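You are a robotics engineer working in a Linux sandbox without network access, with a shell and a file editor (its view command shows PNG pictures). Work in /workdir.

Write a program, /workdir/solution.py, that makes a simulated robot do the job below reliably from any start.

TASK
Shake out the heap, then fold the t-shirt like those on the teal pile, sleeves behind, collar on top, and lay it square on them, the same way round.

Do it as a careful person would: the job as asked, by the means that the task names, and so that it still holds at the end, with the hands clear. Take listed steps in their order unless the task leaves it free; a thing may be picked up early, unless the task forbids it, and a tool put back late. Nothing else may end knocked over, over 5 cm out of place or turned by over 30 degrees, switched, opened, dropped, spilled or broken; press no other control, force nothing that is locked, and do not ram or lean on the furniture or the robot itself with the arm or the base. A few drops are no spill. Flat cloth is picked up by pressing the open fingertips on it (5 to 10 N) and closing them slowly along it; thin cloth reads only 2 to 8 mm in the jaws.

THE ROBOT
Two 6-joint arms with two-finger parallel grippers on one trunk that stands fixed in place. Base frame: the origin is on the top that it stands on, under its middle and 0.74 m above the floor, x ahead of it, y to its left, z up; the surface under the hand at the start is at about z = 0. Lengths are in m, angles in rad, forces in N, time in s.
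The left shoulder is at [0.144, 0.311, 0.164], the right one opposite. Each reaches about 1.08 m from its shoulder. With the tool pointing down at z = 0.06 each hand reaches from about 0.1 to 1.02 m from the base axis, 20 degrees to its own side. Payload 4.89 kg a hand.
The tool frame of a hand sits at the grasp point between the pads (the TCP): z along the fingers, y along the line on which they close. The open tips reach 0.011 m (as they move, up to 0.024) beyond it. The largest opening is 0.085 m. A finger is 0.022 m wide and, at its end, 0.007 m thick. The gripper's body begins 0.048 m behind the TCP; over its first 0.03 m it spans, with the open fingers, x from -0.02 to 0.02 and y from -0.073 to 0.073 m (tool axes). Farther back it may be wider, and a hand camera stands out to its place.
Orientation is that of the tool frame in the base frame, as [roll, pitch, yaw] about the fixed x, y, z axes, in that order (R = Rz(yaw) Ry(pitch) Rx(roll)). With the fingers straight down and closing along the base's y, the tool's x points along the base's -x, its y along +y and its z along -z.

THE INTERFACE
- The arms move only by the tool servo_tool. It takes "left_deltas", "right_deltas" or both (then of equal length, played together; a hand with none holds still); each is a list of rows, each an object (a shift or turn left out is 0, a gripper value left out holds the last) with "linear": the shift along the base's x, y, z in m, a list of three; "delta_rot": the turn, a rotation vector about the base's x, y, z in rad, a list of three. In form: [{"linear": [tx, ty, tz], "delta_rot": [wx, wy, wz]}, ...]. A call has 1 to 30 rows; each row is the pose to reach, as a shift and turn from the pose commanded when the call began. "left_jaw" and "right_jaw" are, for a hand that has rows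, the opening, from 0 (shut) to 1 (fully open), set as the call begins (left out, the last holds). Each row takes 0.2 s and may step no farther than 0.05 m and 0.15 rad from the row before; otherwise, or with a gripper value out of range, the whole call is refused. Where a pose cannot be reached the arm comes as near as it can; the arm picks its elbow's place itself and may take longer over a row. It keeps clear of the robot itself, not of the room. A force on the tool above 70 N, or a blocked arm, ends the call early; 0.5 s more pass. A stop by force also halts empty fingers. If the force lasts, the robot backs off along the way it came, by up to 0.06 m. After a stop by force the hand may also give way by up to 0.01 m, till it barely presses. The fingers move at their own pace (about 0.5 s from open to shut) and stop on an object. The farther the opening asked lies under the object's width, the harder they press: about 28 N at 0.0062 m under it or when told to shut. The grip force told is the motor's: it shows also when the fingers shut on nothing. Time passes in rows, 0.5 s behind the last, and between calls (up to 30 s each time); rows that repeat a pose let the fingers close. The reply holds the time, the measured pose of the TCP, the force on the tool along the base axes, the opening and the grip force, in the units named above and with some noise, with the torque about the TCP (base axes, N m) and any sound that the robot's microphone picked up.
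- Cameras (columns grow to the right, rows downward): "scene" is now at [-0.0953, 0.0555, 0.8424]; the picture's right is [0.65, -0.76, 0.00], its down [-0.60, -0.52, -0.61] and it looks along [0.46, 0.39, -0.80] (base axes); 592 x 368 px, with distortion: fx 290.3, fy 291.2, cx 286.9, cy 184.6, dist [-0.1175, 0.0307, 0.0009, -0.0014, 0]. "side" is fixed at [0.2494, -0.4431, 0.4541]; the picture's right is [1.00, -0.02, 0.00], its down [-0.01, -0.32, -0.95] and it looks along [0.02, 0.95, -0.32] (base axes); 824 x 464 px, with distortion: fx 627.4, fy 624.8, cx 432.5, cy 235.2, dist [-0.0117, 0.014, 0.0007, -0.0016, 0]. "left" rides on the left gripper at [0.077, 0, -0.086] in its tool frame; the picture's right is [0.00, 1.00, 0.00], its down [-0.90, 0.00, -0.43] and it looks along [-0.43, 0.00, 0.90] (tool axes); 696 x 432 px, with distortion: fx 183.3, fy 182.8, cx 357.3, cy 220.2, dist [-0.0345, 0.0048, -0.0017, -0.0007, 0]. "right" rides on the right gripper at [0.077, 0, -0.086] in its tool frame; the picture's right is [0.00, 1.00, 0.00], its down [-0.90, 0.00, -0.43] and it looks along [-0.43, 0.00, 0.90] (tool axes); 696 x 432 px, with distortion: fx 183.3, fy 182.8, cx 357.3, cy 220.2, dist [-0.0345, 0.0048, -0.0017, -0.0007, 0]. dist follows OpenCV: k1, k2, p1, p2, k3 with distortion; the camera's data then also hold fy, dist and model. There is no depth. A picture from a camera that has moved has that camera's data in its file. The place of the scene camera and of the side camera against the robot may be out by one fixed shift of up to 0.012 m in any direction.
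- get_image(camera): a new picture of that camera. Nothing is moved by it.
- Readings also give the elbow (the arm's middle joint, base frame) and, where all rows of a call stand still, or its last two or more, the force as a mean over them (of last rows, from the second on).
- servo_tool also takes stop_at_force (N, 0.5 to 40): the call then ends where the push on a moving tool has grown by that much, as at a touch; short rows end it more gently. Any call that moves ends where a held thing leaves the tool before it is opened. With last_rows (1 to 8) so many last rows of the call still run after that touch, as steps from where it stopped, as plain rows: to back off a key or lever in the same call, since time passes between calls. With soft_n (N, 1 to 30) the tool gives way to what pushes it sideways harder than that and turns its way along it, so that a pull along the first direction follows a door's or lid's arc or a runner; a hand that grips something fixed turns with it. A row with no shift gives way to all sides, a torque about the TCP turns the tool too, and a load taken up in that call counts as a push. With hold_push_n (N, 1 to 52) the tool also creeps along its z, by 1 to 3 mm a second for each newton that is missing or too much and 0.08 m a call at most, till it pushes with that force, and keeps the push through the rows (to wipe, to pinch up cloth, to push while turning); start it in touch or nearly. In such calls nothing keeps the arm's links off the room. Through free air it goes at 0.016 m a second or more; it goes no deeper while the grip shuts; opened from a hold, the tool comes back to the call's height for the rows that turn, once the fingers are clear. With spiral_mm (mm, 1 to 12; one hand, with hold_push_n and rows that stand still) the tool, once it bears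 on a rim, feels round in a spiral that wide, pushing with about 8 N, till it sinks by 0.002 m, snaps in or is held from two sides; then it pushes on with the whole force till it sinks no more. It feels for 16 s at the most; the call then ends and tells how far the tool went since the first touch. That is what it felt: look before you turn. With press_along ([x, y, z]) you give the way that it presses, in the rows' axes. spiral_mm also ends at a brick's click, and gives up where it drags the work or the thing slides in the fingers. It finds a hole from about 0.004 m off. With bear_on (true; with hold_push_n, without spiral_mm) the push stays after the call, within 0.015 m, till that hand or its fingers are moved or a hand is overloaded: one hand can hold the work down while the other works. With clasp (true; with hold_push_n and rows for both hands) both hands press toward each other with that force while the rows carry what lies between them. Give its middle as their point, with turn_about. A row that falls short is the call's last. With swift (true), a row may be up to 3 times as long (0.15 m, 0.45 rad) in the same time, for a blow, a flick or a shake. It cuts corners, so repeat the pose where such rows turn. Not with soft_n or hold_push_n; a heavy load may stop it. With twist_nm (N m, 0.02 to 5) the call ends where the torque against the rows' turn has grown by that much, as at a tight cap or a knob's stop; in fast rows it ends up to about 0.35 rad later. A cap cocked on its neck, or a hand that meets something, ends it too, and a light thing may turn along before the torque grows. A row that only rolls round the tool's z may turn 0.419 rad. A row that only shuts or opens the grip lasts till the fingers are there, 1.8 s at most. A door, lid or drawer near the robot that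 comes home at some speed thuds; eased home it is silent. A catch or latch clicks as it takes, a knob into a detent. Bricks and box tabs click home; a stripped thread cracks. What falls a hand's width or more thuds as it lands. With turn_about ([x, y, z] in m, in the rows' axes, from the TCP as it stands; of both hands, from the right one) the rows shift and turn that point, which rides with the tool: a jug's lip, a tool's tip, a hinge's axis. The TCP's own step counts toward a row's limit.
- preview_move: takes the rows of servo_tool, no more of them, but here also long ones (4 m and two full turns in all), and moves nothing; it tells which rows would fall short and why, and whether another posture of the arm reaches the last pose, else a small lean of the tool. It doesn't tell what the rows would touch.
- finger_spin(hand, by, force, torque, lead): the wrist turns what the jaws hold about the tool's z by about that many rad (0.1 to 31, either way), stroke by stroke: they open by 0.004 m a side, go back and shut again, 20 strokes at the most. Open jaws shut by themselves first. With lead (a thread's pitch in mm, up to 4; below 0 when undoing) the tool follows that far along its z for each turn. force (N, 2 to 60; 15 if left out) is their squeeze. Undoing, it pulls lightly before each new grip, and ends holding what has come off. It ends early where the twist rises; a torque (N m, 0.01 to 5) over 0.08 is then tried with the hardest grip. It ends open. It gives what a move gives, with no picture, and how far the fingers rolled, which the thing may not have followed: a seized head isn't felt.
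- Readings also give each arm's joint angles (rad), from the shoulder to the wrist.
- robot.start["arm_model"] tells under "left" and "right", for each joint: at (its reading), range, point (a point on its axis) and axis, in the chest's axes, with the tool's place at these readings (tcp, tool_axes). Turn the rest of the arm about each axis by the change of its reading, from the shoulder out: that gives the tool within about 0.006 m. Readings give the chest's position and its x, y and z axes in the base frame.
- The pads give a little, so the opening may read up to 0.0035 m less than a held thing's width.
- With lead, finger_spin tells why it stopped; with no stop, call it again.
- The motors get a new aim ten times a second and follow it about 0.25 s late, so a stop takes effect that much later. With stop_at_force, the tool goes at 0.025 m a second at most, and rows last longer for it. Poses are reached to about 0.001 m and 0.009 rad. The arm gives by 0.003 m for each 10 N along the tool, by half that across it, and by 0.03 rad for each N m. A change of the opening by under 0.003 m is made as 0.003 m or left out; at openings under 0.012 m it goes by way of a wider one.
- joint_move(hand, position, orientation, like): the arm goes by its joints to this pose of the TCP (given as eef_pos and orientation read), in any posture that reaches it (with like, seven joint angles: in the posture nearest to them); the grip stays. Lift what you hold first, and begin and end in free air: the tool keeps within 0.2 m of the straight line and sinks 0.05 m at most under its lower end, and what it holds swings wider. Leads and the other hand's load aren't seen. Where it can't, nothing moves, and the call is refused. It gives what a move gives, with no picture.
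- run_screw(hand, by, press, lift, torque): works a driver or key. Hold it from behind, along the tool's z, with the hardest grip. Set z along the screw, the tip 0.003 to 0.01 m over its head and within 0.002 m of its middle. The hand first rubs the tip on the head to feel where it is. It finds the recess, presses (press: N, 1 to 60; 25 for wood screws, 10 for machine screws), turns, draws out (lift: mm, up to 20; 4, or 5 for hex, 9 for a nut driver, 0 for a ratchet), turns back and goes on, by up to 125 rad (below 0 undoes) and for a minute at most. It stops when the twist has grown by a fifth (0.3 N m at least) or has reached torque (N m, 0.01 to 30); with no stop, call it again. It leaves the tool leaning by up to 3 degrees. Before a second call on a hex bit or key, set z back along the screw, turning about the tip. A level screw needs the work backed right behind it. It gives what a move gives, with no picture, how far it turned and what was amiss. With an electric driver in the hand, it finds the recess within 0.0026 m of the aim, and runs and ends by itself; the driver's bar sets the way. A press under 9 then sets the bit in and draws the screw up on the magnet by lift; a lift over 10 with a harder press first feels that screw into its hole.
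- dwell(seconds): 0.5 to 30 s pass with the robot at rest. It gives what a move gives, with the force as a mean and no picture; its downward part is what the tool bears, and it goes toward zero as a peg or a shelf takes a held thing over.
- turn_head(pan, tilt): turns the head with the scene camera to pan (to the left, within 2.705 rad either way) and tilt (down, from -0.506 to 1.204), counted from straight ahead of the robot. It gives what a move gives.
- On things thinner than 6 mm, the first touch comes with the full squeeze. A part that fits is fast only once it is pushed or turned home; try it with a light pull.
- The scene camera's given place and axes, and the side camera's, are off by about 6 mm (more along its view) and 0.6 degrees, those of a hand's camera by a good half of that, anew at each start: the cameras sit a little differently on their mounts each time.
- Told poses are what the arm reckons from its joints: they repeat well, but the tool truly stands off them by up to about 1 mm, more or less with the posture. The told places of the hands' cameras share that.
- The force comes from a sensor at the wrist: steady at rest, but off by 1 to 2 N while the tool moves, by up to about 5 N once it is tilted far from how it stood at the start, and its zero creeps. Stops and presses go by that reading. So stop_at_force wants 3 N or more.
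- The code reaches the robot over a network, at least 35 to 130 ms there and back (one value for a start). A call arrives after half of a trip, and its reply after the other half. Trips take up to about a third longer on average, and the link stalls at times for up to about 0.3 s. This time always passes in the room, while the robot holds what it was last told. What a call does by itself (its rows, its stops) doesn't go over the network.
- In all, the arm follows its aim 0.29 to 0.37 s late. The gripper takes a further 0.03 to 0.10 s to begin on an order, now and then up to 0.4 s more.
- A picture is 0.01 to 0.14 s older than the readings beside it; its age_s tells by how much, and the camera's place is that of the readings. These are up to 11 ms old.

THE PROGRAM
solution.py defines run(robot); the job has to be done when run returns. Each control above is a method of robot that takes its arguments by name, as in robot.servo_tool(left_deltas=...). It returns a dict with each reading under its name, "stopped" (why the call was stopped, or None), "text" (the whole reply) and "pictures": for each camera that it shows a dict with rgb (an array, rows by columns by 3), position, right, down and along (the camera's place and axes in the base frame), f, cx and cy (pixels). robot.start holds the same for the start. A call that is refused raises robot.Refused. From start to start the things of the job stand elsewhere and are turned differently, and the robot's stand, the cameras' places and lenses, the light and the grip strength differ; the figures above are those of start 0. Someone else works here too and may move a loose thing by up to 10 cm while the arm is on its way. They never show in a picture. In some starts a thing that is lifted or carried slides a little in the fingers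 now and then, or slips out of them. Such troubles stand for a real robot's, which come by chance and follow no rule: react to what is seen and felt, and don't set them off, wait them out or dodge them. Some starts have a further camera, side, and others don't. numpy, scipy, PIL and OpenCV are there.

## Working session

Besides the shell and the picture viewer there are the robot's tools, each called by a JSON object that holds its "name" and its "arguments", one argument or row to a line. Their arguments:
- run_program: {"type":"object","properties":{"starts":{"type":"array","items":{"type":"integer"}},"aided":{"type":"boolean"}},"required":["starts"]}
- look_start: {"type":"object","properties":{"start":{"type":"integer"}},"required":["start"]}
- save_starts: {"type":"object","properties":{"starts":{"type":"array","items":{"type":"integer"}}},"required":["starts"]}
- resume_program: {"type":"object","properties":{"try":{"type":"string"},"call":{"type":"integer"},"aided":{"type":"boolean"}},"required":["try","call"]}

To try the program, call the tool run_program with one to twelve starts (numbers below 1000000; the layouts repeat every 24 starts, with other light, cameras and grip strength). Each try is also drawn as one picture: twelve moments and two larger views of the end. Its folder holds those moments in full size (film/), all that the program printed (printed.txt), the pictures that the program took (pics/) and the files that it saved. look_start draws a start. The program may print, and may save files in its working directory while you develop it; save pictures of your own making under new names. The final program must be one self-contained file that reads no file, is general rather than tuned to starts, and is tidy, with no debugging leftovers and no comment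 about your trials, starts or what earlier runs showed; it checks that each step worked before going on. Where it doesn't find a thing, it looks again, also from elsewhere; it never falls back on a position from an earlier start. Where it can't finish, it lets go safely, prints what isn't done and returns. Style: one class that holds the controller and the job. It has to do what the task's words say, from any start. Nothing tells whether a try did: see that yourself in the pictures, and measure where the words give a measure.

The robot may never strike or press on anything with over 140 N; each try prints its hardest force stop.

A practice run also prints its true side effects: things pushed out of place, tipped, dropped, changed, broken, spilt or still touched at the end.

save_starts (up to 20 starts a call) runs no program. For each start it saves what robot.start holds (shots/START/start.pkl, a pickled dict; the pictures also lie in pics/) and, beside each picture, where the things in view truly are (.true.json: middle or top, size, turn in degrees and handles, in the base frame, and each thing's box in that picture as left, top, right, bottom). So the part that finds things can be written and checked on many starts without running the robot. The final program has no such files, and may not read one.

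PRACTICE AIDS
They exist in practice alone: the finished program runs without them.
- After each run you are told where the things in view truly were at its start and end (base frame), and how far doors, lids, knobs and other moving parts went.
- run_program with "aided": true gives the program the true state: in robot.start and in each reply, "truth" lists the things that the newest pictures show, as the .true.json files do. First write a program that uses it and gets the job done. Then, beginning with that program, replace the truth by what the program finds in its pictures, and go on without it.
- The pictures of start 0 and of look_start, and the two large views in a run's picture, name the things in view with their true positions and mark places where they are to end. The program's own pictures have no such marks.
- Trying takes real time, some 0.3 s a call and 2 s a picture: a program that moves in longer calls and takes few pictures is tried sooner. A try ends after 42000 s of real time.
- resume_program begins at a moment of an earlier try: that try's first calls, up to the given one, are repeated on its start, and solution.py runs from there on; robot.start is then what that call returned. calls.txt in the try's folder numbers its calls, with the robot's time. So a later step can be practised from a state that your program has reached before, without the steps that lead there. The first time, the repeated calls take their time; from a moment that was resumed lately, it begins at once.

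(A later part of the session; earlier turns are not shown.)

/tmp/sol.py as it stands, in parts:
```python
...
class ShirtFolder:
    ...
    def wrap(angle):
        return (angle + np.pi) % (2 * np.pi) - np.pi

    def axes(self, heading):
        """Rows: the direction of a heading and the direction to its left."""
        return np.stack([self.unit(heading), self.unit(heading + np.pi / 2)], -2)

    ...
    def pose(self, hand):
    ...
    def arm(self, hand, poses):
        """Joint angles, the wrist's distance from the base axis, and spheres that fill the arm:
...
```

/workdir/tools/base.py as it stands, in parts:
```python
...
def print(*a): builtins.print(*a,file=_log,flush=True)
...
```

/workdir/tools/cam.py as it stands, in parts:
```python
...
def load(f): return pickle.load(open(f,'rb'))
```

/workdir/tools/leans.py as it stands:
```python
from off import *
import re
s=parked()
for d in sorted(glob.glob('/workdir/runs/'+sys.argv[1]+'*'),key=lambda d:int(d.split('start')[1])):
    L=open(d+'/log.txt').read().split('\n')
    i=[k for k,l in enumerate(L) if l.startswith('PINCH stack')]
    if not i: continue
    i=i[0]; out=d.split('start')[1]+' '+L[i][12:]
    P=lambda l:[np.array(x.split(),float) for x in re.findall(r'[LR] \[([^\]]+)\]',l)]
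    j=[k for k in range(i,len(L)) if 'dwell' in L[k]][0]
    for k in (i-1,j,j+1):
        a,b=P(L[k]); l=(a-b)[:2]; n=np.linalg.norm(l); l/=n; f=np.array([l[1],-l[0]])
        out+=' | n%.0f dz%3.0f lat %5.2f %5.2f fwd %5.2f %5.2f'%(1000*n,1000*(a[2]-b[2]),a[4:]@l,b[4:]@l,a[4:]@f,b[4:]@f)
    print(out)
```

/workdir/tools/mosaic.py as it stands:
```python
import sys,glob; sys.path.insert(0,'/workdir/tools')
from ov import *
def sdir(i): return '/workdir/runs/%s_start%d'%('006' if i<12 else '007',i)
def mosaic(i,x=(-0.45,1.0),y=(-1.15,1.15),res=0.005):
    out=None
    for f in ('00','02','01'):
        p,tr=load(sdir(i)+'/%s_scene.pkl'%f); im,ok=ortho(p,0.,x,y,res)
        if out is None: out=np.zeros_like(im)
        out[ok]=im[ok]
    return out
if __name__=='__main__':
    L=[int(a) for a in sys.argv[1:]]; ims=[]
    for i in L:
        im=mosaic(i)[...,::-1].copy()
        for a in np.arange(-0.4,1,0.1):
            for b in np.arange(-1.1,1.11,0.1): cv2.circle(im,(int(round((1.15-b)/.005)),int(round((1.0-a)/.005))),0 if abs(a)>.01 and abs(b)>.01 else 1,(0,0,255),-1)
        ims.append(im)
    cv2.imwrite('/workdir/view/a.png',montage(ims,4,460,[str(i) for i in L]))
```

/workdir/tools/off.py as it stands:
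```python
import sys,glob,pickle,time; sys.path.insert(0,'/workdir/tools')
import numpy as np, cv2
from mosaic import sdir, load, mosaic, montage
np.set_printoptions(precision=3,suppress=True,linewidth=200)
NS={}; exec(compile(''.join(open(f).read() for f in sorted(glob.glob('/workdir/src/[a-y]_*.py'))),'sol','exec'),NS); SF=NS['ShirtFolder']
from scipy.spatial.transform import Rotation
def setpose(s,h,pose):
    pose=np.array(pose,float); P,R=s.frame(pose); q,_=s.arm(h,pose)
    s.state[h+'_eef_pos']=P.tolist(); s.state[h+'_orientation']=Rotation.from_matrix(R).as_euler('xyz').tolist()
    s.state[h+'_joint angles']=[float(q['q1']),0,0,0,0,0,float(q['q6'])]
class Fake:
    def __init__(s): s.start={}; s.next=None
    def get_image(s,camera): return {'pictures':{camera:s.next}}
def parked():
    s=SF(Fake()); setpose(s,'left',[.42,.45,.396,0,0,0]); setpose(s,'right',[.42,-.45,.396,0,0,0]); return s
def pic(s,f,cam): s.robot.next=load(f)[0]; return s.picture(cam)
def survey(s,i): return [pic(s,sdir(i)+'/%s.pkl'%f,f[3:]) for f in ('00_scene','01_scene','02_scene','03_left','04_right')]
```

```bash
cd /workdir; W=470 C=4 tools/py tools/fin.py 027; for d in runs/027*; do echo $d; grep -hE "^(DRIFT|FAIL|CHECK|SIZE)" $d/log.txt | cut -c1-170; done; tools/py tools/leans.py 027
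```

```text
1033 top -4 bot 5 L 3 R 2 cam h 0.38 off 0.00
1034 top -11 bot 14 L -2 R 8 cam h 0.38 off 0.06
1037 top 8 bot -1 L 8 R 8 cam h 0.38 off 0.00
1038 top -1 bot 10 L 10 R 6 cam h 0.38 off 0.00
1042 top 2 bot 8 L 14 R -2 cam h 0.38 off 0.00
1045 top -6 bot 10 L 8 R 5 cam h 0.38 off 0.00
1046 top -5 bot 6 L -3 R 6 cam h 0.38 off 0.00
1048 top 8 bot 4 L 10 R 1 cam h 0.38 off 0.00
1049 top 2 bot 0 L 13 R 0 cam h 0.38 off 0.00
1050 top -6 bot 1 L 2 R 10 cam h 0.39 off 0.00
runs/027_start1033
DRIFT 1 [0.017 0.022] (array([0.366, 0.105]), np.float64(1.2236768433537977))
SIZE fold_side [0.44  0.332]
DRIFT -1 [0.023 0.023] (array([0.366, 0.105]), np.float64(1.2236768433537977))
SIZE halve [0.442 0.176]
SIZE stack [0.223 0.173]
CHECK 226.1 over 0.007 along [-0.009  0.003 -0.006 -0.01  -0.011] left [ 0.001  0.003 -0.     0.005  0.002] scores [0.597 0.898 0.939 0.878 0.947]
runs/027_start1034
DRIFT 1 [0.015 0.022] (array([ 0.412, -0.03 ]), np.float64(-1.0609631685938878))
SIZE fold_side [0.434 0.329]
DRIFT -1 [0.021 0.021] (array([ 0.412, -0.03 ]), np.float64(-1.0609631685938878))
SIZE halve [0.439 0.173]
SIZE stack [0.218 0.173]
CHECK 238.0 over 0.015 along [-0.015 -0.015 -0.011 -0.017 -0.013] left [-0.008 -0.007 -0.007 -0.007 -0.005] scores [0.909 0.972 0.938 0.984 0.97 ]
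runs/027_start1037
DRIFT 1 [0.017 0.019] (array([ 0.486, -0.312]), np.float64(-1.4993494314822686))
SIZE fold_side [0.439 0.278]
DRIFT -1 [0.019 0.02 ] (array([ 0.486, -0.312]), np.float64(-1.4993494314822686))
SIZE halve [0.44  0.181]
SIZE stack [0.221 0.183]
CHECK 227.0 over 0.009 along [ 0.001  0.001  0.004 -0.003  0.003] left [0.014 0.009 0.005 0.013 0.014] scores [0.925 0.95  0.931 0.915 0.927]
runs/027_start1038
DRIFT 1 [0.017 0.017] (array([0.338, 0.066]), np.float64(-1.1884044819054842))
SIZE fold_side [0.438 0.337]
DRIFT -1 [0.019 0.019] (array([0.338, 0.066]), np.float64(-1.1884044819054842))
SIZE halve [0.439 0.177]
SIZE stack [0.226 0.178]
CHECK 249.3 over 0.013 along [-0.009 -0.01  -0.004 -0.015 -0.005] left [ 0.006 -0.001 -0.     0.008  0.006] scores [0.787 0.954 0.958 0.919 0.967]
runs/027_start1042
DRIFT 1 [0.019 0.025] (array([0.396, 0.022]), np.float64(-1.165019107777542))
SIZE fold_side [0.443 0.283]
DRIFT -1 [0.02  0.021] (array([0.396, 0.022]), np.float64(-1.165019107777542))
SIZE halve [0.442 0.171]
SIZE stack [0.228 0.177]
CHECK 223.2 over 0.016 along [-0.014 -0.014 -0.008 -0.018 -0.011] left [0.01  0.004 0.003 0.01  0.01 ] scores [0.849 0.962 0.898 0.946 0.957]
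runs/027_start1045
DRIFT 1 [0.015 0.028] (array([ 0.322, -0.114]), np.float64(2.679450767633017))
SIZE fold_side [0.447 0.327]
DRIFT -1 [0.019 0.019] (array([ 0.322, -0.114]), np.float64(2.679450767633017))
SIZE halve [0.444 0.178]
SIZE stack [0.219 0.177]
CHECK 234.1 over 0.011 along [-0.014 -0.015 -0.013 -0.016 -0.015] left [ 0.001  0.002 -0.001  0.003  0.001] scores [0.886 0.961 0.972 0.977 0.978]
runs/027_start1046
DRIFT 1 [0.02  0.018] (array([0.351, 0.097]), np.float64(1.0335657919600088))
SIZE fold_side [0.438 0.304]
DRIFT -1 [0.022 0.024] (array([0.351, 0.097]), np.float64(1.0335657919600088))
SIZE halve [0.438 0.171]
SIZE stack [0.219 0.17 ]
CHECK 233.0 over 0.007 along [-0.008 -0.007 -0.005 -0.01  -0.008] left [ 0.    -0.001 -0.004  0.002 -0.001] scores [0.795 0.977 0.968 0.9   0.931]
runs/027_start1047
FAIL turn_over 172.2 the hands found no way to their goals
FAIL spread_out 172.2 the hands found no way to their goals
FAIL fold_side 172.2 the hands found no way to their goals
runs/027_start1048
DRIFT 1 [0.005 0.004] (array([ 0.319, -0.15 ]), np.float64(2.6239333873953816))
SIZE fold_side [0.439 0.312]
DRIFT -1 [0.015 0.019] (array([ 0.319, -0.15 ]), np.float64(2.6239333873953816))
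SIZE halve [0.439 0.172]
SIZE stack [0.223 0.175]
CHECK 226.6 over 0.012 along [-0.003 -0.004 -0.003 -0.004 -0.004] left [0.003 0.005 0.004 0.004 0.001] scores [0.897 0.97  0.945 0.986 0.975]
runs/027_start1049
DRIFT 1 [0.012 0.022] (array([0.362, 0.014]), np.float64(-0.8970714700813677))
SIZE fold_side [0.442 0.324]
DRIFT -1 [0.014 0.023] (array([0.362, 0.014]), np.float64(-0.8970714700813677))
SIZE halve [0.436 0.178]
SIZE stack [0.221 0.179]
CHECK 214.6 over 0.013 along [-0.001 -0.003  0.003 -0.007  0.004] left [0.005 0.001 0.001 0.004 0.007] scores [0.85  0.973 0.962 0.879 0.96 ]
runs/027_start1050
DRIFT 1 [0.02  0.025] (array([0.358, 0.011]), np.float64(-1.2669313229365646))
SIZE fold_side [0.441 0.325]
DRIFT -1 [0.019 0.022] (array([0.358, 0.011]), np.float64(-1.2669313229365646))
SIZE halve [0.443 0.177]
SIZE stack [0.231 0.177]
CHECK 233.2 over 0.012 along [-0.004  0.002  0.003 -0.008 -0.006] left [0.016 0.013 0.011 0.016 0.014] scores [0.621 0.96  0.856 0.872 0.963]
runs/027_start1054
FAIL survey 7.2 the hands found no way to their goals
FAIL survey 14.5 the hands found no way to their goals
1033 [0.0087, 0.0081] | n119 dz  0 lat  0.25 -0.25 fwd  0.15  0.15 | n120 dz  0 lat  0.13 -0.32 fwd  0.30  0.43 | n121 dz  0 lat  0.45  0.35 fwd  0.65 -0.17
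1034 [0.0096, 0.0081] | n117 dz  1 lat  0.25 -0.26 fwd  0.15  0.15 | n118 dz -1 lat  0.42 -0.19 fwd  0.11  0.17 | n118 dz  0 lat  0.69  0.55 fwd  0.14  0.63
1037 [0.0076, 0.008] | n129 dz -1 lat  0.26 -0.37 fwd -0.15 -0.16 | n129 dz -3 lat  0.19 -0.55 fwd -0.18  0.64 | n131 dz  1 lat  0.19 -0.41 fwd -0.18 -0.07
1038 [0.0084, 0.008] | n125 dz  1 lat  0.25 -0.13 fwd  0.15  0.16 | n126 dz  0 lat  0.32 -0.01 fwd  0.43 -0.05 | n125 dz  1 lat  0.32  0.42 fwd  0.43 -0.40
1042 [0.008, 0.0077] | n120 dz  1 lat  0.25 -0.26 fwd  0.15  0.16 | n121 dz  0 lat  0.34 -0.03 fwd  0.39 -0.05 | n121 dz  0 lat  0.34  0.28 fwd  0.40 -0.23
1045 [0.0088, 0.0084] | n122 dz  1 lat  0.38 -0.00 fwd -0.16 -0.15 | n124 dz  1 lat  0.02 -0.14 fwd  0.53 -0.28 | n125 dz -1 lat  0.21 -0.20 fwd -0.15 -0.15
1046 [0.0073, 0.0076] | n117 dz -2 lat  0.13 -0.38 fwd  0.16  0.16 | n117 dz -2 lat  0.55  0.01 fwd  0.54  0.15 | n118 dz  0 lat  0.06 -0.04 fwd  0.56 -0.31
1048 [0.008, 0.0085] | n117 dz  3 lat  0.51 -0.00 fwd -0.16 -0.16 | n118 dz  0 lat  0.17 -0.17 fwd  0.51 -0.24 | n119 dz  0 lat  0.17 -0.21 fwd -0.04 -0.28
1049 [0.0094, 0.0076] | n123 dz  1 lat  0.25 -0.26 fwd  0.15  0.16 | n124 dz  0 lat  0.33 -0.01 fwd  0.41 -0.06 | n125 dz  1 lat  0.33  0.43 fwd  0.41 -0.37
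1050 [0.0104, 0.0077] | n122 dz  1 lat  0.25 -0.25 fwd  0.15  0.16 | n122 dz -1 lat  0.35 -0.03 fwd  0.39 -0.05 | n122 dz  1 lat  0.35  0.24 fwd  0.38 -0.20
```

View /workdir/view/a.png

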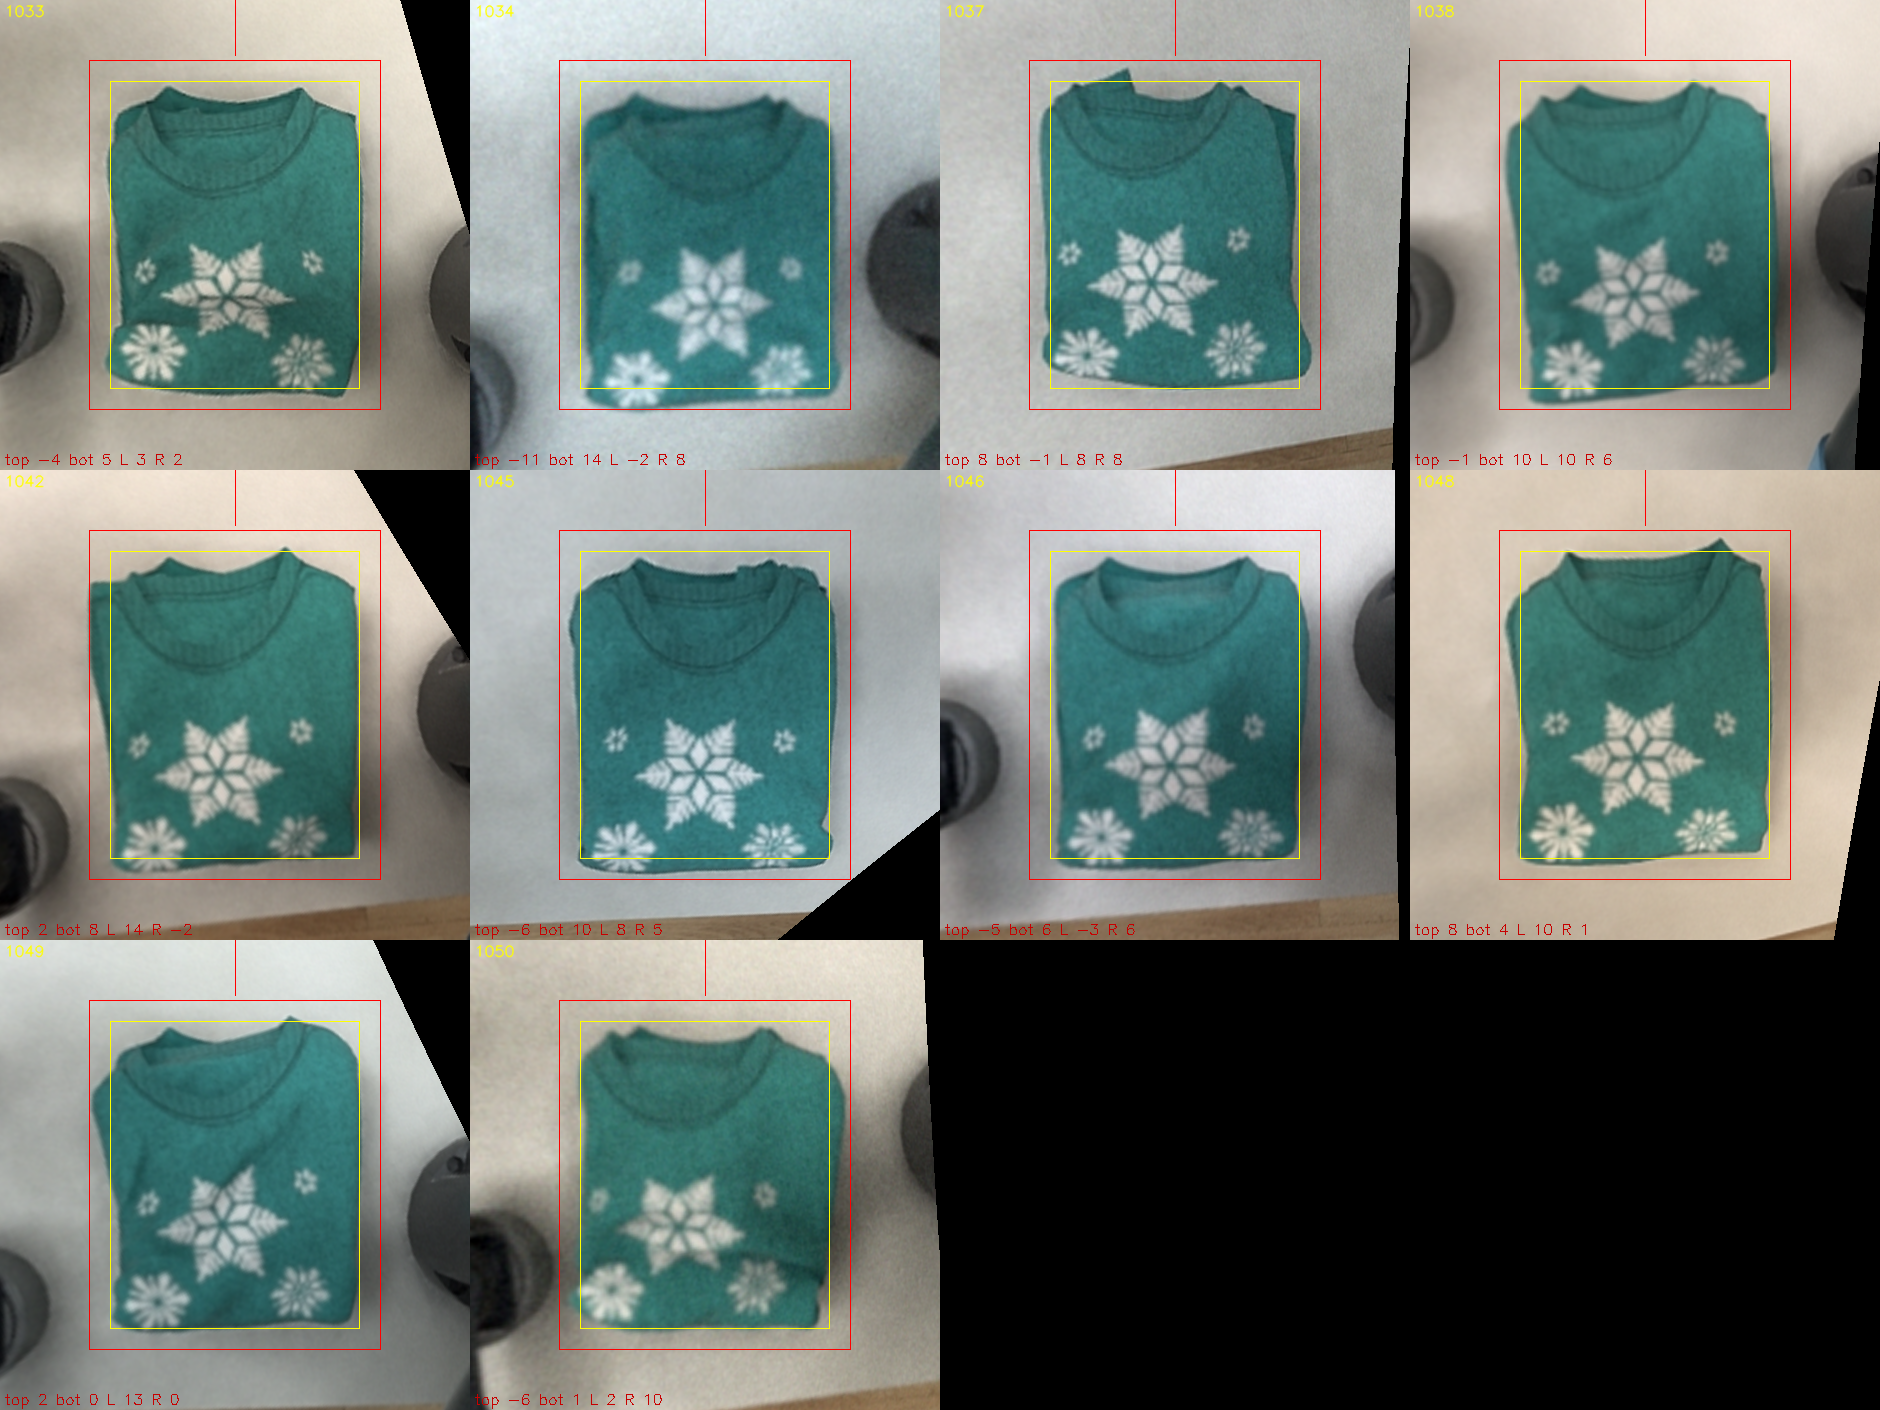

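```bash
cd /workdir && cat > /tmp/t.py <<'E'
from off import *
s=parked()
T={1033:([0.061,-0.185],[0.165,-0.165],[0.083,-0.181],-83,[0.092,-0.175]),1034:([0.088,-0.208],[0.196,-0.222],[0.108,-0.21],-97,[.115,-.215]),1037:([.339,.034],[.261,-.04],[.327,.027],124,[.319,.026]),1038:([.044,-.206],[.149,-.188],[.064,-.206],-90,[.071,-.206]),1042:([.071,-.194],[.179,-.19],[.09,-.197],-98,[.096,-.203]),1045:([.436,.187],[.331,.194],[.416,.19],87,[.408,.192]),1046:([.013,-.196],[.117,-.202],[.031,-.196],-96,[.038,-.2]),1048:([.389,.176],[.278,.207],[.377,.182],75,[.371,.185]),1049:([.091,-.202],[.197,-.194],[.104,-.204],-93,[.112,-.206]),1050:([.039,-.181],[.147,-.183],[.056,-.183],-99,[.063,-.189])}
for n,(m,t,p,a,low) in T.items():
    P=load(sorted(glob.glob('/workdir/runs/027_start%d/*check_look.pkl'%n))[0])[0]['pile']; h=np.radians(a+90); ax=s.axes(h)
    f=lambda q:np.round(1000*(np.array(q)-p)@ax.T)
    print(n,'my pile',f(P['centre']),'%.1f'%np.degrees(s.wrap(P['heading']-h)),P['size'],'%.3f'%P['top'],'shirt mid',f(m),'top edge',f(t),'lower',f(low))
E
tools/py /tmp/t.py; cat shots/0/pics/*right.true.json | head -60; ls shots/0/pics
```

```text
1033 my pile [-2. -0.] 0.5 [0.22  0.179] 0.036 shirt mid [-22.  -1.] top edge [83.  6.] lower [10.  5.]
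1034 my pile [ 4. -0.] 1.1 [0.219 0.178] 0.035 shirt mid [-20.  -0.] top edge [89. -1.] lower [ 8. -4.]
1037 my pile [-3.  1.] 1.0 [0.22  0.179] 0.035 shirt mid [-14.   1.] top edge [92. 19.] lower [ 7. -4.]
1038 my pile [-3.  1.] 0.8 [0.217 0.177] 0.037 shirt mid [-20.  -0.] top edge [85. 18.] lower [7. 0.]
1042 my pile [-3. -0.] 1.6 [0.219 0.178] 0.037 shirt mid [-19.   0.] top edge [87. 19.] lower [ 7. -5.]
1045 my pile [-1.  1.] 0.7 [0.222 0.178] 0.038 shirt mid [-20.   2.] top edge [85.  0.] lower [ 8. -2.]
1046 my pile [-2. -0.] 1.3 [0.221 0.179] 0.037 shirt mid [-18.  -2.] top edge [86.  3.] lower [ 7. -3.]
1048 my pile [-1.  1.] 1.1 [0.219 0.177] 0.037 shirt mid [-13.   3.] top edge [102.   1.] lower [ 7. -1.]
1049 my pile [-1. -0.] 1.6 [0.218 0.177] 0.037 shirt mid [-13.   1.] top edge [92. 15.] lower [ 8. -2.]
1050 my pile [-3.  1.] 1.3 [0.22  0.178] 0.037 shirt mid [-17.  -1.] top edge [90. 14.] lower [ 8. -5.]
{"time_s": 0.0, "things": [{"name": "snowflake t-shirt", "centre": [0.263, 0.258, 0.032], "corners": [[0.159, 0.305, 0.004], [0.315, 0.143, 0.008], [0.364, 0.218, 0.002], [0.188, 0.355, 0.003]], "top_z": 0.111, "own_corners": [[0.184, 0.251, 0.001], [0.256, 0.262, 0.001], [0.316, 0.162, 0.001], [0.205, 0.333, 0.001]], "lies_open": 0.21, "neck": [0.347, 0.239, 0.005], "box": [408, -8, 588, 118]}, {"name": "mailer leaflet", "centre": [0.569, 0.83, 0.113], "size": [0.42, 0.193, 0.265], "yaw": -90.0, "tilt": 0, "foot_top_z": [-0.02, 0.245], "box": [566, 176, 715, 272]}]}000_left.json
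000_left.png
000_left.true.json
000_right.json
000_right.png
000_right.true.json
000_scene.json
000_scene.png
000_scene.true.json
000_side.json
000_side.png
000_side.true.json
```

```bash
cd /workdir && cut -c1-250 runs/027_start1054/log.txt | sed 's/\[-\?[0-9.]*, -\?[0-9.]*, -\?[0-9.]*\]//g' | head -30;  cut -c1-250 runs/027_start1047/log.txt | sed 's/\[-\?[0-9.]*, -\?[0-9.]*, -\?[0-9.]*\]//g' | tail -62; cat tools/zoom.py
```

```text
STEP survey 0.0 ()
    servo_tool 6 t 1.8 real 1 L [ 0.581  0.065  0.292  0.001  0.    -0.   ]  0.0853 R [ 0.425 -0.622  0.424 -0.001  0.     0.001]  0.0853 
    servo_tool 6 t 2.7 real 1 L [ 0.554  0.129  0.309 -0.001 -0.002  0.004]  0.0853 R [ 0.424 -0.621  0.424  0.001  0.004 -0.009]  0.0853 
    servo_tool 6 t 4.5 real 1 L [ 0.531  0.184  0.324 -0.     0.     0.001]  0.0853 R [ 0.424 -0.62   0.423  0.    -0.005 -0.013]  0.0853 
    servo_tool 6 t 5.4 real 1 L [ 0.513  0.228  0.337  0.001 -0.002  0.004]  0.0853 R [ 0.423 -0.619  0.423  0.    -0.005 -0.013]  0.0853 
    servo_tool 3 t 6.3 real 1 L [ 0.482  0.302  0.358  0.001 -0.002  0.006]  0.0853 R [ 0.423 -0.618  0.423  0.    -0.005 -0.013]  0.0853 
    servo_tool 3 t 7.2 real 1 L [ 0.461  0.352  0.372 -0.001 -0.    -0.001]  0.0853 R [ 0.424 -0.618  0.423  0.002  0.    -0.022]  0.0853 
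FAIL survey 7.2 the hands found no way to their goals
STEP let_go 7.2 ()
    servo_tool 5 t 9.1 real 1 L [ 0.46   0.351  0.458 -0.001 -0.002 -0.004]  0.0424 R [ 0.423 -0.617  0.508  0.002  0.003 -0.021]  0.0424 
DONE let_go 9.1 
STEP survey 9.1 ()
    servo_tool 3 t 10.0 real 1 L [ 0.448  0.385  0.438  0.001  0.    -0.001]  0.0424 R [ 0.423 -0.616  0.507  0.001  0.    -0.021]  0.0424 
    servo_tool 3 t 10.9 real 1 L [ 0.438  0.406  0.425  0.001  0.    -0.002]  0.0424 R [ 0.422 -0.615  0.505  0.002 -0.009 -0.025]  0.0424 
    servo_tool 3 t 11.8 real 1 L [ 0.432  0.421  0.417  0.001  0.    -0.002]  0.0424 R [ 0.422 -0.614  0.504  0.002 -0.005 -0.032]  0.0424 
    servo_tool 3 t 12.7 real 1 L [ 0.428  0.43   0.411  0.001  0.    -0.002]  0.0424 R [ 0.422 -0.614  0.502  0.002 -0.005 -0.032]  0.0424 
    servo_tool 3 t 13.6 real 1 L [ 0.426  0.438  0.408 -0.    -0.    -0.004]  0.0424 R [ 0.422 -0.613  0.501  0.002 -0.005 -0.032]  0.0424 
    servo_tool 3 t 14.5 real 1 L [ 0.424  0.441  0.405 -0.    -0.    -0.004]  0.0424 R [ 0.422 -0.611  0.499 -0.    -0.01  -0.042]  0.0424 
FAIL survey 14.5 the hands found no way to their goals
STEP let_go 14.5 ()
    servo_tool 5 t 16.6 real 2 L [ 0.423  0.441  0.49  -0.002 -0.    -0.004]  0.0424 R [ 0.421 -0.611  0.552 -0.    -0.009 -0.042]  0.0424 
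DONE let_go 16.6 
    servo_tool 1 t 82.8 real 181 L [ 0.427 -0.305  0.004 -2.5    0.062  0.133]  0.0044 R [ 0.605 -0.397  0.006  1.126 -0.003 -0.146]  0.0071 
PINCH shake_out [0.0044, 0.0071]
    servo_tool 17 t 87.4 real 105 L [ 0.451 -0.049  0.395 -2.281  0.1    0.171]  0.0044 R [ 0.646 -0.102  0.397  1.344 -0.077 -0.149]  0.0067 
    servo_tool 1 t 88.5 real 23 L [ 0.442 -0.048  0.4   -2.274  0.1    0.179]  0.0044 R [ 0.656 -0.105  0.4    1.353 -0.083 -0.159]  0.0067 
    servo_tool 1 t 89.6 real 22 L [ 0.433 -0.044  0.401 -2.275  0.091  0.18 ]  0.0044 R [ 0.666 -0.107  0.401  1.342 -0.085 -0.149]  0.0067 
    servo_tool 1 t 90.8 real 24 L [ 0.423 -0.043  0.399 -2.282  0.099  0.178]  0.0044 R [ 0.676 -0.11   0.399  1.35  -0.083 -0.159]  0.0067 
    servo_tool 1 t 91.8 real 19 L [ 0.414 -0.04   0.4   -2.275  0.099  0.188]  0.0044 R [ 0.685 -0.112  0.4    1.35  -0.083 -0.159]  0.0067 
    servo_tool 1 t 92.9 real 19 L [ 0.404 -0.037  0.4   -2.275  0.09   0.179]  0.0044 R [ 0.695 -0.115  0.4    1.349 -0.083 -0.149]  0.0067 
    servo_tool 1 t 93.9 real 21 L [ 0.394 -0.035  0.4   -2.275  0.096  0.18 ]  0.0044 R [ 0.705 -0.118  0.4    1.348 -0.084 -0.158]  0.0067 
    servo_tool 1 t 95.0 real 22 L [ 0.384 -0.031  0.4   -2.275  0.099  0.18 ]  0.0044 R [ 0.714 -0.121  0.399  1.342 -0.082 -0.152]  0.0067 
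    servo_tool 1 t 96.0 real 23 L [ 0.375 -0.029  0.4   -2.277  0.089  0.179]  0.0044 R [ 0.723 -0.123  0.4    1.349 -0.079 -0.154]  0.0067 
    servo_tool 1 t 97.0 real 23 L [ 0.366 -0.027  0.4   -2.273  0.094  0.181]  0.0044 R [ 0.734 -0.126  0.4    1.348 -0.086 -0.154]  0.0067 
    servo_tool 14 t 100.7 real 79 L [ 0.365 -0.025  0.401 -2.28   0.099  0.181]  0.0044 R [ 0.733 -0.126  0.399  1.345 -0.083 -0.156]  0.0071 
    servo_tool 13 t 104.2 real 73 L [ 0.278 -0.356  0.042 -2.28   0.248  0.334]  0.0044 R [ 0.645 -0.454  0.041  1.353  0.06  -0.013]  0.0067 
    servo_tool 5 t 106.3 real 23 L [ 0.286 -0.343  0.16  -2.278  0.253  0.337]  0.0252 R [ 0.648 -0.453  0.166  1.353  0.059 -0.011]  0.026 
DONE shake_out 106.3 
    servo_tool 6 t 108.5 real 2 L [ 0.35  -0.     0.17  -2.276  0.003  0.   ]  0.0252 R [ 0.537 -0.276  0.38   0.498 -0.003  0.   ]  0.0848 
HEM [1.338 0.991] print 0.0023 cut 0.00 area 0.101 length 0.317
STEP turn_over 108.5 
PLAN turn_over cost 1.3 apart 0.018
PLAN   left slack 0.027 [ 0.397 -0.15  -0.002 -0.221  0.013  0.059] [ 0.351 -0.46   0.012 -0.     0.     0.48 ] spin 13 leans 0.06 0.48
PLAN   right slack 0.013 [ 0.664 -0.21  -0.002 -0.221  0.013  0.059] [ 0.629 -0.46   0.012 -0.     0.     0.06 ] spin 13 leans 0.06 0.06
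    servo_tool 9 t 112.0 real 3 L [ 0.398 -0.15   0.083 -0.227  0.015  0.056]  0.0592 R [ 0.665 -0.21   0.083 -0.224  0.015  0.058]  0.0601 
    servo_tool 3 t 113.6 real 7 L [ 0.397 -0.15  -0.002 -0.218  0.015  0.058]  0.0592 R [ 0.664 -0.21  -0.002 -0.224  0.015  0.056]  0.0601 
    servo_tool 1 t 114.8 real 20 L [ 0.396 -0.15   0.    -0.219  0.012  0.054]  0.0428 R [ 0.665 -0.21   0.    -0.215  0.012  0.053]  0.0433 
    servo_tool 1 t 116.2 real 25 L [ 0.397 -0.151  0.001 -0.217  0.012  0.062]  0.0275 R [ 0.665 -0.21   0.002 -0.224  0.007  0.055]  0.0269 
    servo_tool 1 t 117.7 real 27 L [ 0.397 -0.151  0.002 -0.217  0.009  0.062]  0.0132 R [ 0.664 -0.211  0.003 -0.224  0.013  0.059]  0.0128 
    servo_tool 1 t 119.6 real 39 L [ 0.397 -0.152  0.003 -0.217  0.012  0.062]  0.0036 R [ 0.665 -0.21   0.003 -0.224  0.01   0.057]  0.0036 
PINCH turn_over [0.0036, 0.0036]
    servo_tool 21 t 125.0 real 111 L [ 0.352 -0.022  0.486 -0.028  0.007  0.261]  0.0036 R [ 0.629 -0.03   0.486 -0.022 -0.142 -0.078]  0.0036 
    servo_tool 20 t 129.9 real 90 L [ 0.351 -0.46   0.012  0.002 -0.006  0.473]  0.0036 R [ 0.629 -0.461  0.013  0.004 -0.002  0.058]  0.0036 
    servo_tool 6 t 132.5 real 39 L [ 0.351 -0.53   0.09   0.001 -0.004  0.478]  0.0256 R [ 0.629 -0.53   0.09   0.002  0.005  0.056]  0.0256 
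DONE turn_over 132.5 
    servo_tool 6 t 134.8 real 9 L [ 0.521 -0.208  0.376  0.999 -0.171  0.306]  0.0853 R [ 0.629 -0.53   0.09   0.002  0.005  0.056]  0.0256 
HEM [-1.502  0.996] print 0.0001 cut 0.00 area 0.131 length 0.421
FLAT (array([ 0.479, -0.329]), np.float64(-1.505741334549812), np.float64(0.409575009903256))
AMISS (np.float64(0.0), np.float64(0.16587643958021842))
STEP turn_over 134.8 
STAGE [ 0.5  -0.26] 0.83 cpu 17
PLAN turn_over cost 57.8 apart -0.015
PLAN   left slack -0.046 [ 0.357 -0.523  0.002  0.042 -0.376  0.004] [ 0.513 -0.041  0.012 -0.74  -0.04  -0.044] spin -45 leans 0.38 0.06
PLAN   right slack 0.029 [ 0.629 -0.512 -0.001  0.042 -0.126  0.015] [ 0.717 -0.228  0.012 -0.74  -0.04  -0.044] spin -45 leans 0.13 0.06
    servo_tool 14 t 154.6 real 16 L [ 0.635 -0.492  0.111  0.466 -0.954  0.535]  0.0592 R [ 0.659 -0.061  0.326 -0.022 -0.354  0.23 ]  0.0596 
    servo_tool 9 t 156.5 real 2 L [ 0.51  -0.509  0.11   0.251 -0.834  0.275]  0.0592 R [ 0.669 -0.056  0.327 -0.011 -0.336  0.235]  0.0596 
    servo_tool 12 t 160.5 real 3 L [ 0.42   0.45   0.4    0.002 -0.005  0.002]  0.0592 R [ 0.42  -0.45   0.399  0.004 -0.003  0.002]  0.0596 
    servo_tool 21 t 164.6 real 4 L [ 0.365 -0.434  0.134  0.04  -0.557 -0.019]  0.0592 R [ 0.346 -0.099  0.45  -0.071  0.496 -0.017]  0.0596 
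    servo_tool 13 t 168.1 real 3 L [ 0.42   0.449  0.399 -0.004 -0.005  0.009]  0.0592 R [ 0.42  -0.45   0.4    0.002  0.004 -0.007]  0.0596 
    servo_tool 20 t 172.2 real 4 L [ 0.378 -0.442  0.13   0.063 -0.597  0.008]  0.0592 R [ 0.31  -0.438  0.417  0.001 -0.009  0.025]  0.0596 
FAIL turn_over 172.2 the hands found no way to their goals
FAIL spread_out 172.2 the hands found no way to their goals
FAIL fold_side 172.2 the hands found no way to their goals
STEP let_go 172.2 ()
    servo_tool 5 t 174.4 real 2 L [ 0.378 -0.442  0.21   0.062 -0.597  0.011]  0.0424 R [ 0.309 -0.438  0.502  0.001 -0.01   0.025]  0.0424 
DONE let_go 174.4 
STEP fold_side 174.4 (1,)
STEP spread_out 174.4 ()
    servo_tool 7 t 176.9 real 2 L [ 0.576 -0.287  0.319  0.499 -0.175  0.303]  0.0853 R [ 0.309 -0.438  0.502  0.001 -0.009  0.025]  0.0424 
    servo_tool 3 t 178.9 real 1 L [ 0.557 -0.298  0.335  1.001 -0.175  0.307]  0.0853 R [ 0.31  -0.438  0.502  0.001 -0.009  0.025]  0.0424 
HEM [-1.542  0.995] print 0.0002 cut 0.00 area 0.131 length 0.416
FLAT (array([ 0.478, -0.329]), np.float64(-1.4988849445773387), np.float64(0.41115935828740774))
AMISS (np.float64(0.0), np.float64(0.16437939850122893))
ENOUGH turn_over
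"""zoom.py run starts name... : crops of raw pictures round the pile, with the pile's axis and a vertical over it"""
from off import *
import os
s=parked(); ims=[];lab=[]
for n in sys.argv[2].split(','):
    d='/workdir/runs/%s_start%s'%(sys.argv[1],n)
    for name in sys.argv[3:]:
        fs=sorted(glob.glob(d+'/[0-9][0-9]_'+name+'*.pkl'))
        if not fs: ims.append(np.zeros((400,400,3),'u1')); lab.append(n); continue
        p=load(fs[-1])[0]; P=p['pile']
        for k in ('position','right','down','along'): p[k]=np.array(p[k])
        c=np.r_[P['centre'],float(os.environ.get('Z',0.15))]; z=c-p['position']; D=np.linalg.norm(z); z/=D; x=np.cross(z,[0,0,1]); x/=np.linalg.norm(x); y=np.cross(z,x)
        R=float(os.environ.get('R',0.22)); W=int(os.environ.get('W',450)); A=float(os.environ.get('A',1)); t=np.linspace(-R,R,W); ty=np.linspace(-R*A,R*A,int(W*A))
        u,v,_=s.project(p,c+t[None,:,None]*x+ty[:,None,None]*y); im=cv2.remap(p['rgb'],u.astype('f4'),v.astype('f4'),cv2.INTER_CUBIC)
        ims.append(np.clip(im[...,::-1]*1.4,0,255).astype('u1')); lab.append(n+' '+name)
cv2.imwrite('/workdir/view/a.png',montage(ims,int(os.environ.get('C',len(sys.argv)-3)),W,lab))
```

```bash
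cd /workdir && cat > /tmp/t.py <<'E'
from off import *
for i in range(24):
    st=pickle.load(open('/workdir/shots/%d/start.pkl'%i,'rb')); s=parked(); s.state=st; o=''
    for h in ('left','right'):
        p=s.pose(h); q,_=s.arm(h,p); o+=' %s %s model %s'%(p[:4],np.array(st[h+'_joint angles']),np.array([q[k] for k in ('q1','q2','q3')]))
    print(i,o)
print(st['arm_model']['right'])
E
tools/py /tmp/t.py
```

```text
0  [0.398 0.512 0.296 0.002] [-0.658 -0.407  0.     1.957  1.55   1.571 -0.656] model [-0.657 -0.406  1.957] [ 0.471  0.056  0.261 -0.   ] [0.644 0.3   0.    1.382 1.681 1.573 0.644] model [0.644 0.299 1.382]
1  [0.455 0.606 0.306 0.   ] [-0.752 -0.182  0.     1.778  1.597  1.571 -0.752] model [-0.751 -0.182  1.779] [0.381 0.077 0.335 0.001] [0.77  0.201 0.    1.318 1.518 1.571 0.77 ] model [0.769 0.2   1.318]
2  [ 0.397  0.589  0.283 -0.   ] [-0.829 -0.332  0.     1.946  1.614  1.571 -0.829] model [-0.829 -0.332  1.947] [0.388 0.014 0.311 0.   ] [0.674 0.084 0.    1.515 1.6   1.571 0.675] model [0.674 0.083 1.516]
3  [ 0.466 -0.09   0.323 -0.001] [0.691 0.351 0.    1.154 1.506 1.569 0.691] model [0.691 0.353 1.151] [ 0.476 -0.585  0.308 -0.001] [-0.681 -0.154  0.     1.749  1.595  1.571 -0.682] model [-0.682 -0.154  1.749]
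4  [0.376 0.527 0.337 0.   ] [-0.74  -0.443  0.     1.874  1.431  1.571 -0.74 ] model [-0.74  -0.443  1.874] [0.475 0.009 0.265 0.001] [0.576 0.22  0.    1.475 1.695 1.571 0.576] model [0.576 0.22  1.474]
5  [ 0.475 -0.014  0.241  0.002] [0.583 0.237 0.    1.513 1.751 1.571 0.585] model [0.583 0.237 1.513] [ 0.484 -0.504  0.297  0.004] [-0.511 -0.192  0.     1.81   1.618  1.571 -0.513] model [-0.51  -0.191  1.809]
6  [ 0.389  0.517  0.308 -0.   ] [-0.688 -0.424  0.     1.936  1.511  1.571 -0.688] model [-0.687 -0.425  1.937] [0.471 0.057 0.268 0.001] [0.646 0.298 0.    1.365 1.663 1.571 0.646] model [0.645 0.299 1.364]
7  [0.462 0.485 0.309 0.   ] [-0.494 -0.255  0.     1.826  1.569  1.571 -0.494] model [-0.494 -0.255  1.826] [0.385 0.049 0.34  0.002] [0.726 0.148 0.    1.367 1.515 1.569 0.726] model [0.726 0.15  1.365]
8  [ 0.307  0.363  0.319 -0.002] [-0.326 -0.675  0.     2.016  1.34   1.573 -0.328] model [-0.326 -0.676  2.016] [ 0.388  0.026  0.305 -0.   ] [0.693 0.106 0.    1.503 1.611 1.571 0.693] model [0.692 0.106 1.503]
9  [ 0.56  -0.026  0.293 -0.001] [0.527 0.398 0.    1.166 1.564 1.571 0.527] model [0.527 0.399 1.165] [ 0.408 -0.61   0.255  0.   ] [-0.845 -0.276  0.     1.981  1.703  1.571 -0.845] model [-0.845 -0.276  1.98 ]
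10  [ 0.528  0.553  0.329 -0.   ] [-0.557 -0.058  0.     1.611  1.553  1.571 -0.557] model [-0.557 -0.058  1.61 ] [ 0.388  0.026  0.342 -0.001] [0.693 0.108 0.    1.408 1.518 1.571 0.693] model [0.693 0.107 1.41 ]
11  [0.344 0.487 0.252 0.001] [-0.71  -0.581  0.     2.155  1.574  1.571 -0.71 ] model [-0.709 -0.581  2.154] [ 0.387  0.031  0.32  -0.   ] [0.7   0.115 0.    1.457 1.574 1.571 0.702] model [0.7   0.115 1.457]
12  [0.487 0.538 0.309 0.001] [-0.578 -0.166  0.     1.759  1.593  1.573 -0.578] model [-0.577 -0.167  1.76 ] [ 0.389  0.006  0.347 -0.002] [0.663 0.072 0.    1.436 1.508 1.571 0.663] model [0.662 0.071 1.437]
13  [ 0.56  -0.041  0.281  0.002] [0.546 0.424 0.    1.159 1.583 1.571 0.548] model [0.547 0.424 1.159] [ 0.306 -0.363  0.429 -0.001] [-0.33  -0.59   0.     1.689  1.103  1.571 -0.33 ] model [-0.33  -0.589  1.69 ]
14  [ 0.384  0.525  0.258 -0.001] [-0.717 -0.433  0.     2.07   1.639  1.571 -0.717] model [-0.718 -0.431  2.07 ] [0.47  0.068 0.242 0.001] [0.661 0.325 0.    1.396 1.721 1.571 0.661] model [0.661 0.325 1.396]
15  [ 0.562 -0.023  0.318  0.004] [0.522 0.398 0.    1.103 1.501 1.571 0.524] model [0.522 0.398 1.102] [ 0.471 -0.491  0.283  0.004] [-0.499 -0.229  0.     1.874  1.646  1.571 -0.501] model [-0.498 -0.229  1.874]
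16  [ 0.388 -0.013  0.341 -0.001] [0.672 0.082 0.    1.44  1.522 1.571 0.672] model [0.672 0.082 1.44 ] [ 0.321 -0.461  0.332 -0.002] [-0.684 -0.639  0.     1.97   1.333  1.573 -0.684] model [-0.687 -0.639  1.97 ]
17  [ 0.37   0.55   0.277 -0.001] [-0.806 -0.447  0.     2.028  1.581  1.571 -0.806] model [-0.807 -0.448  2.029] [ 0.471  0.057  0.264 -0.001] [0.646 0.3   0.    1.372 1.674 1.571 0.646] model [0.646 0.299 1.374]
18  [ 0.487  0.502  0.289 -0.001] [-0.504 -0.183  0.     1.824  1.641  1.571 -0.504] model [-0.504 -0.183  1.824] [0.387 0.011 0.331 0.002] [0.67  0.075 0.    1.473 1.548 1.569 0.668] model [0.67  0.076 1.473]
19  [0.341 0.514 0.281 0.001] [-0.792 -0.565  0.     2.073  1.508  1.571 -0.792] model [-0.794 -0.565  2.074] [0.561 0.019 0.283 0.002] [0.518 0.386 0.    1.206 1.592 1.573 0.515] model [0.518 0.386 1.206]
20  [ 0.427  0.576  0.301 -0.004] [-0.742 -0.278  0.     1.864  1.587  1.571 -0.745] model [-0.743 -0.278  1.864] [0.388 0.003 0.324 0.002] [0.658 0.061 0.    1.506 1.571 1.573 0.656] model [0.658 0.061 1.506]
21  [ 0.474 -0.024  0.241  0.001] [0.597 0.253 0.    1.496 1.747 1.569 0.597] model [0.597 0.253 1.494] [ 0.507 -0.535  0.275 -0.002] [-0.546 -0.112  0.     1.799  1.689  1.569 -0.545] model [-0.546 -0.113  1.8  ]
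22  [ 0.468 -0.082  0.307  0.   ] [0.679 0.337 0.    1.215 1.553 1.569 0.681] model [0.679 0.337 1.215] [ 0.504 -0.538  0.327 -0.   ] [-0.553 -0.124  0.     1.676  1.553  1.571 -0.553] model [-0.554 -0.123  1.675]
23  [ 0.383 -0.063  0.299  0.001] [0.749 0.175 0.    1.44  1.616 1.571 0.749] model [0.749 0.175 1.441] [ 0.433 -0.506  0.317  0.001] [-0.583 -0.319  0.     1.852  1.532  1.573 -0.583] model [-0.582 -0.32   1.851]
{'at': [-0.58224, -0.31992, 0.0, 1.85127, 1.53275, 1.57184, -0.58259], 'range': [[-2.96706, 2.96706], [-1.65806, 1.95477], [0.0, 0.0], [0.03491, 2.86234], [-1.15192, 4.76475], [-2.96706, 2.96706], [-3.05433, 3.05433]], 'point': [[0.06, -0.42, 0.0], [0.1359, -0.3047, 0.0], [0.1359, -0.3047, 0.0], [-0.0478, -0.3406, 0.4035], [0.2793, -0.5561, 0.419], [0.3492, -0.45, 0.419], [0.4328, -0.5052, 0.3191]], 'axis': [[0.0, 0.0, 1.0], [0.55, 0.8352, 0.0], [0.0, 0.0, 0.0], [0.55, 0.8352, 0.0], [-0.55, -0.8352, 0.0], [-0.8352, 0.55, -0.0015], [0.0007, -0.0017, -1.0]], 'slides': [False, False, False, False, False, False, False], 'tcp': [0.4329, -0.5054, 0.1771], 'tool_axes': [[-1.0, -0.0003, -0.0007], [-0.0003, 1.0, -0.0017], [0.0007, -0.0017, -1.0]]}
```

View /workdir/runs/027_start1054/film.png

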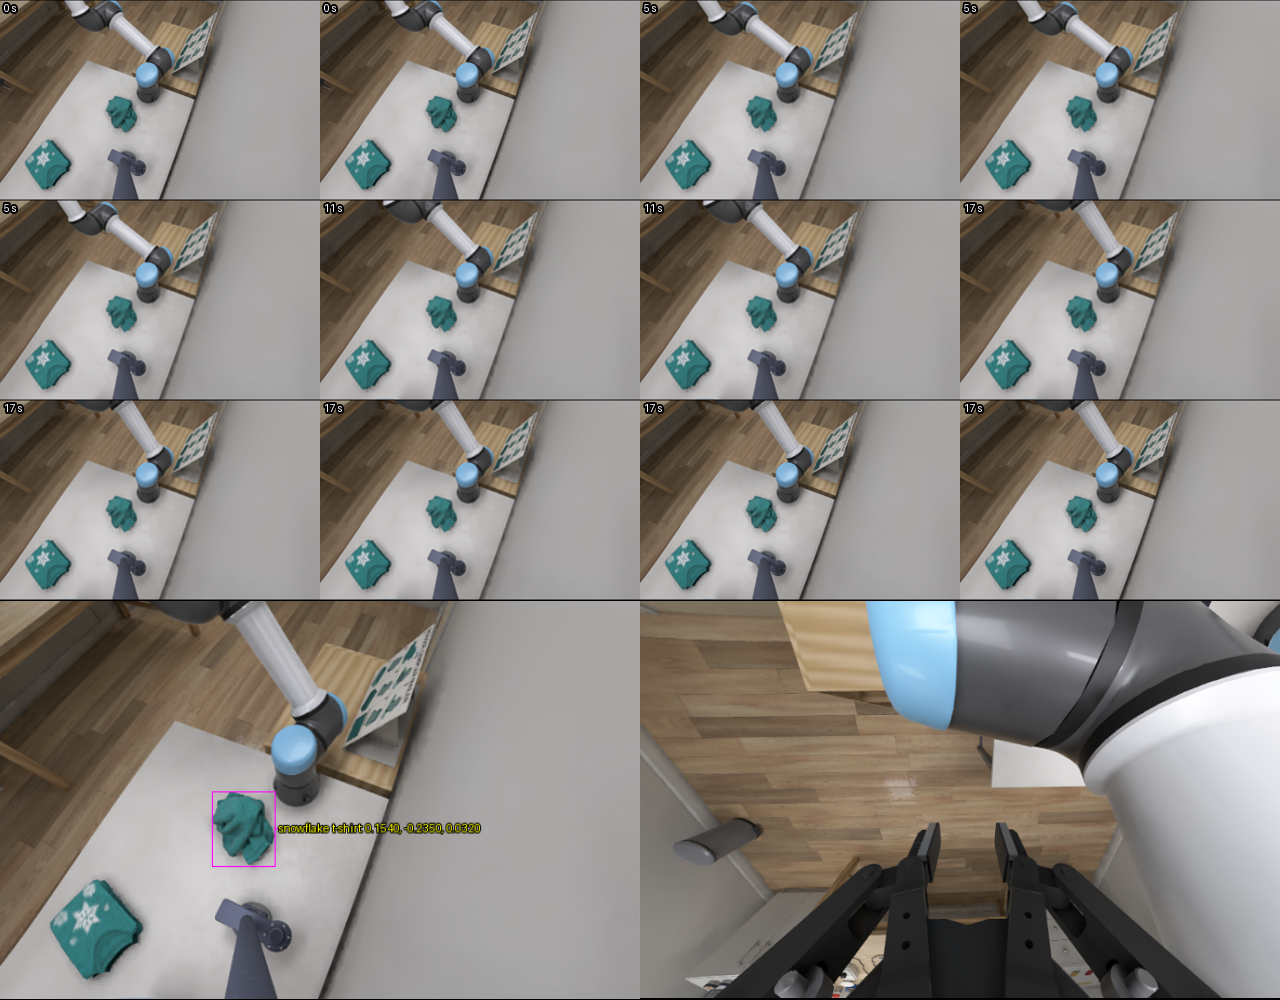

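{"name": "save_starts", "arguments": {
  "starts": [1054]
}}

```text
shots/1054: start.pkl, pics/000_scene.true.json, pics/000_right.true.json, pics/000_left.true.json, pics/000_side.true.json
```

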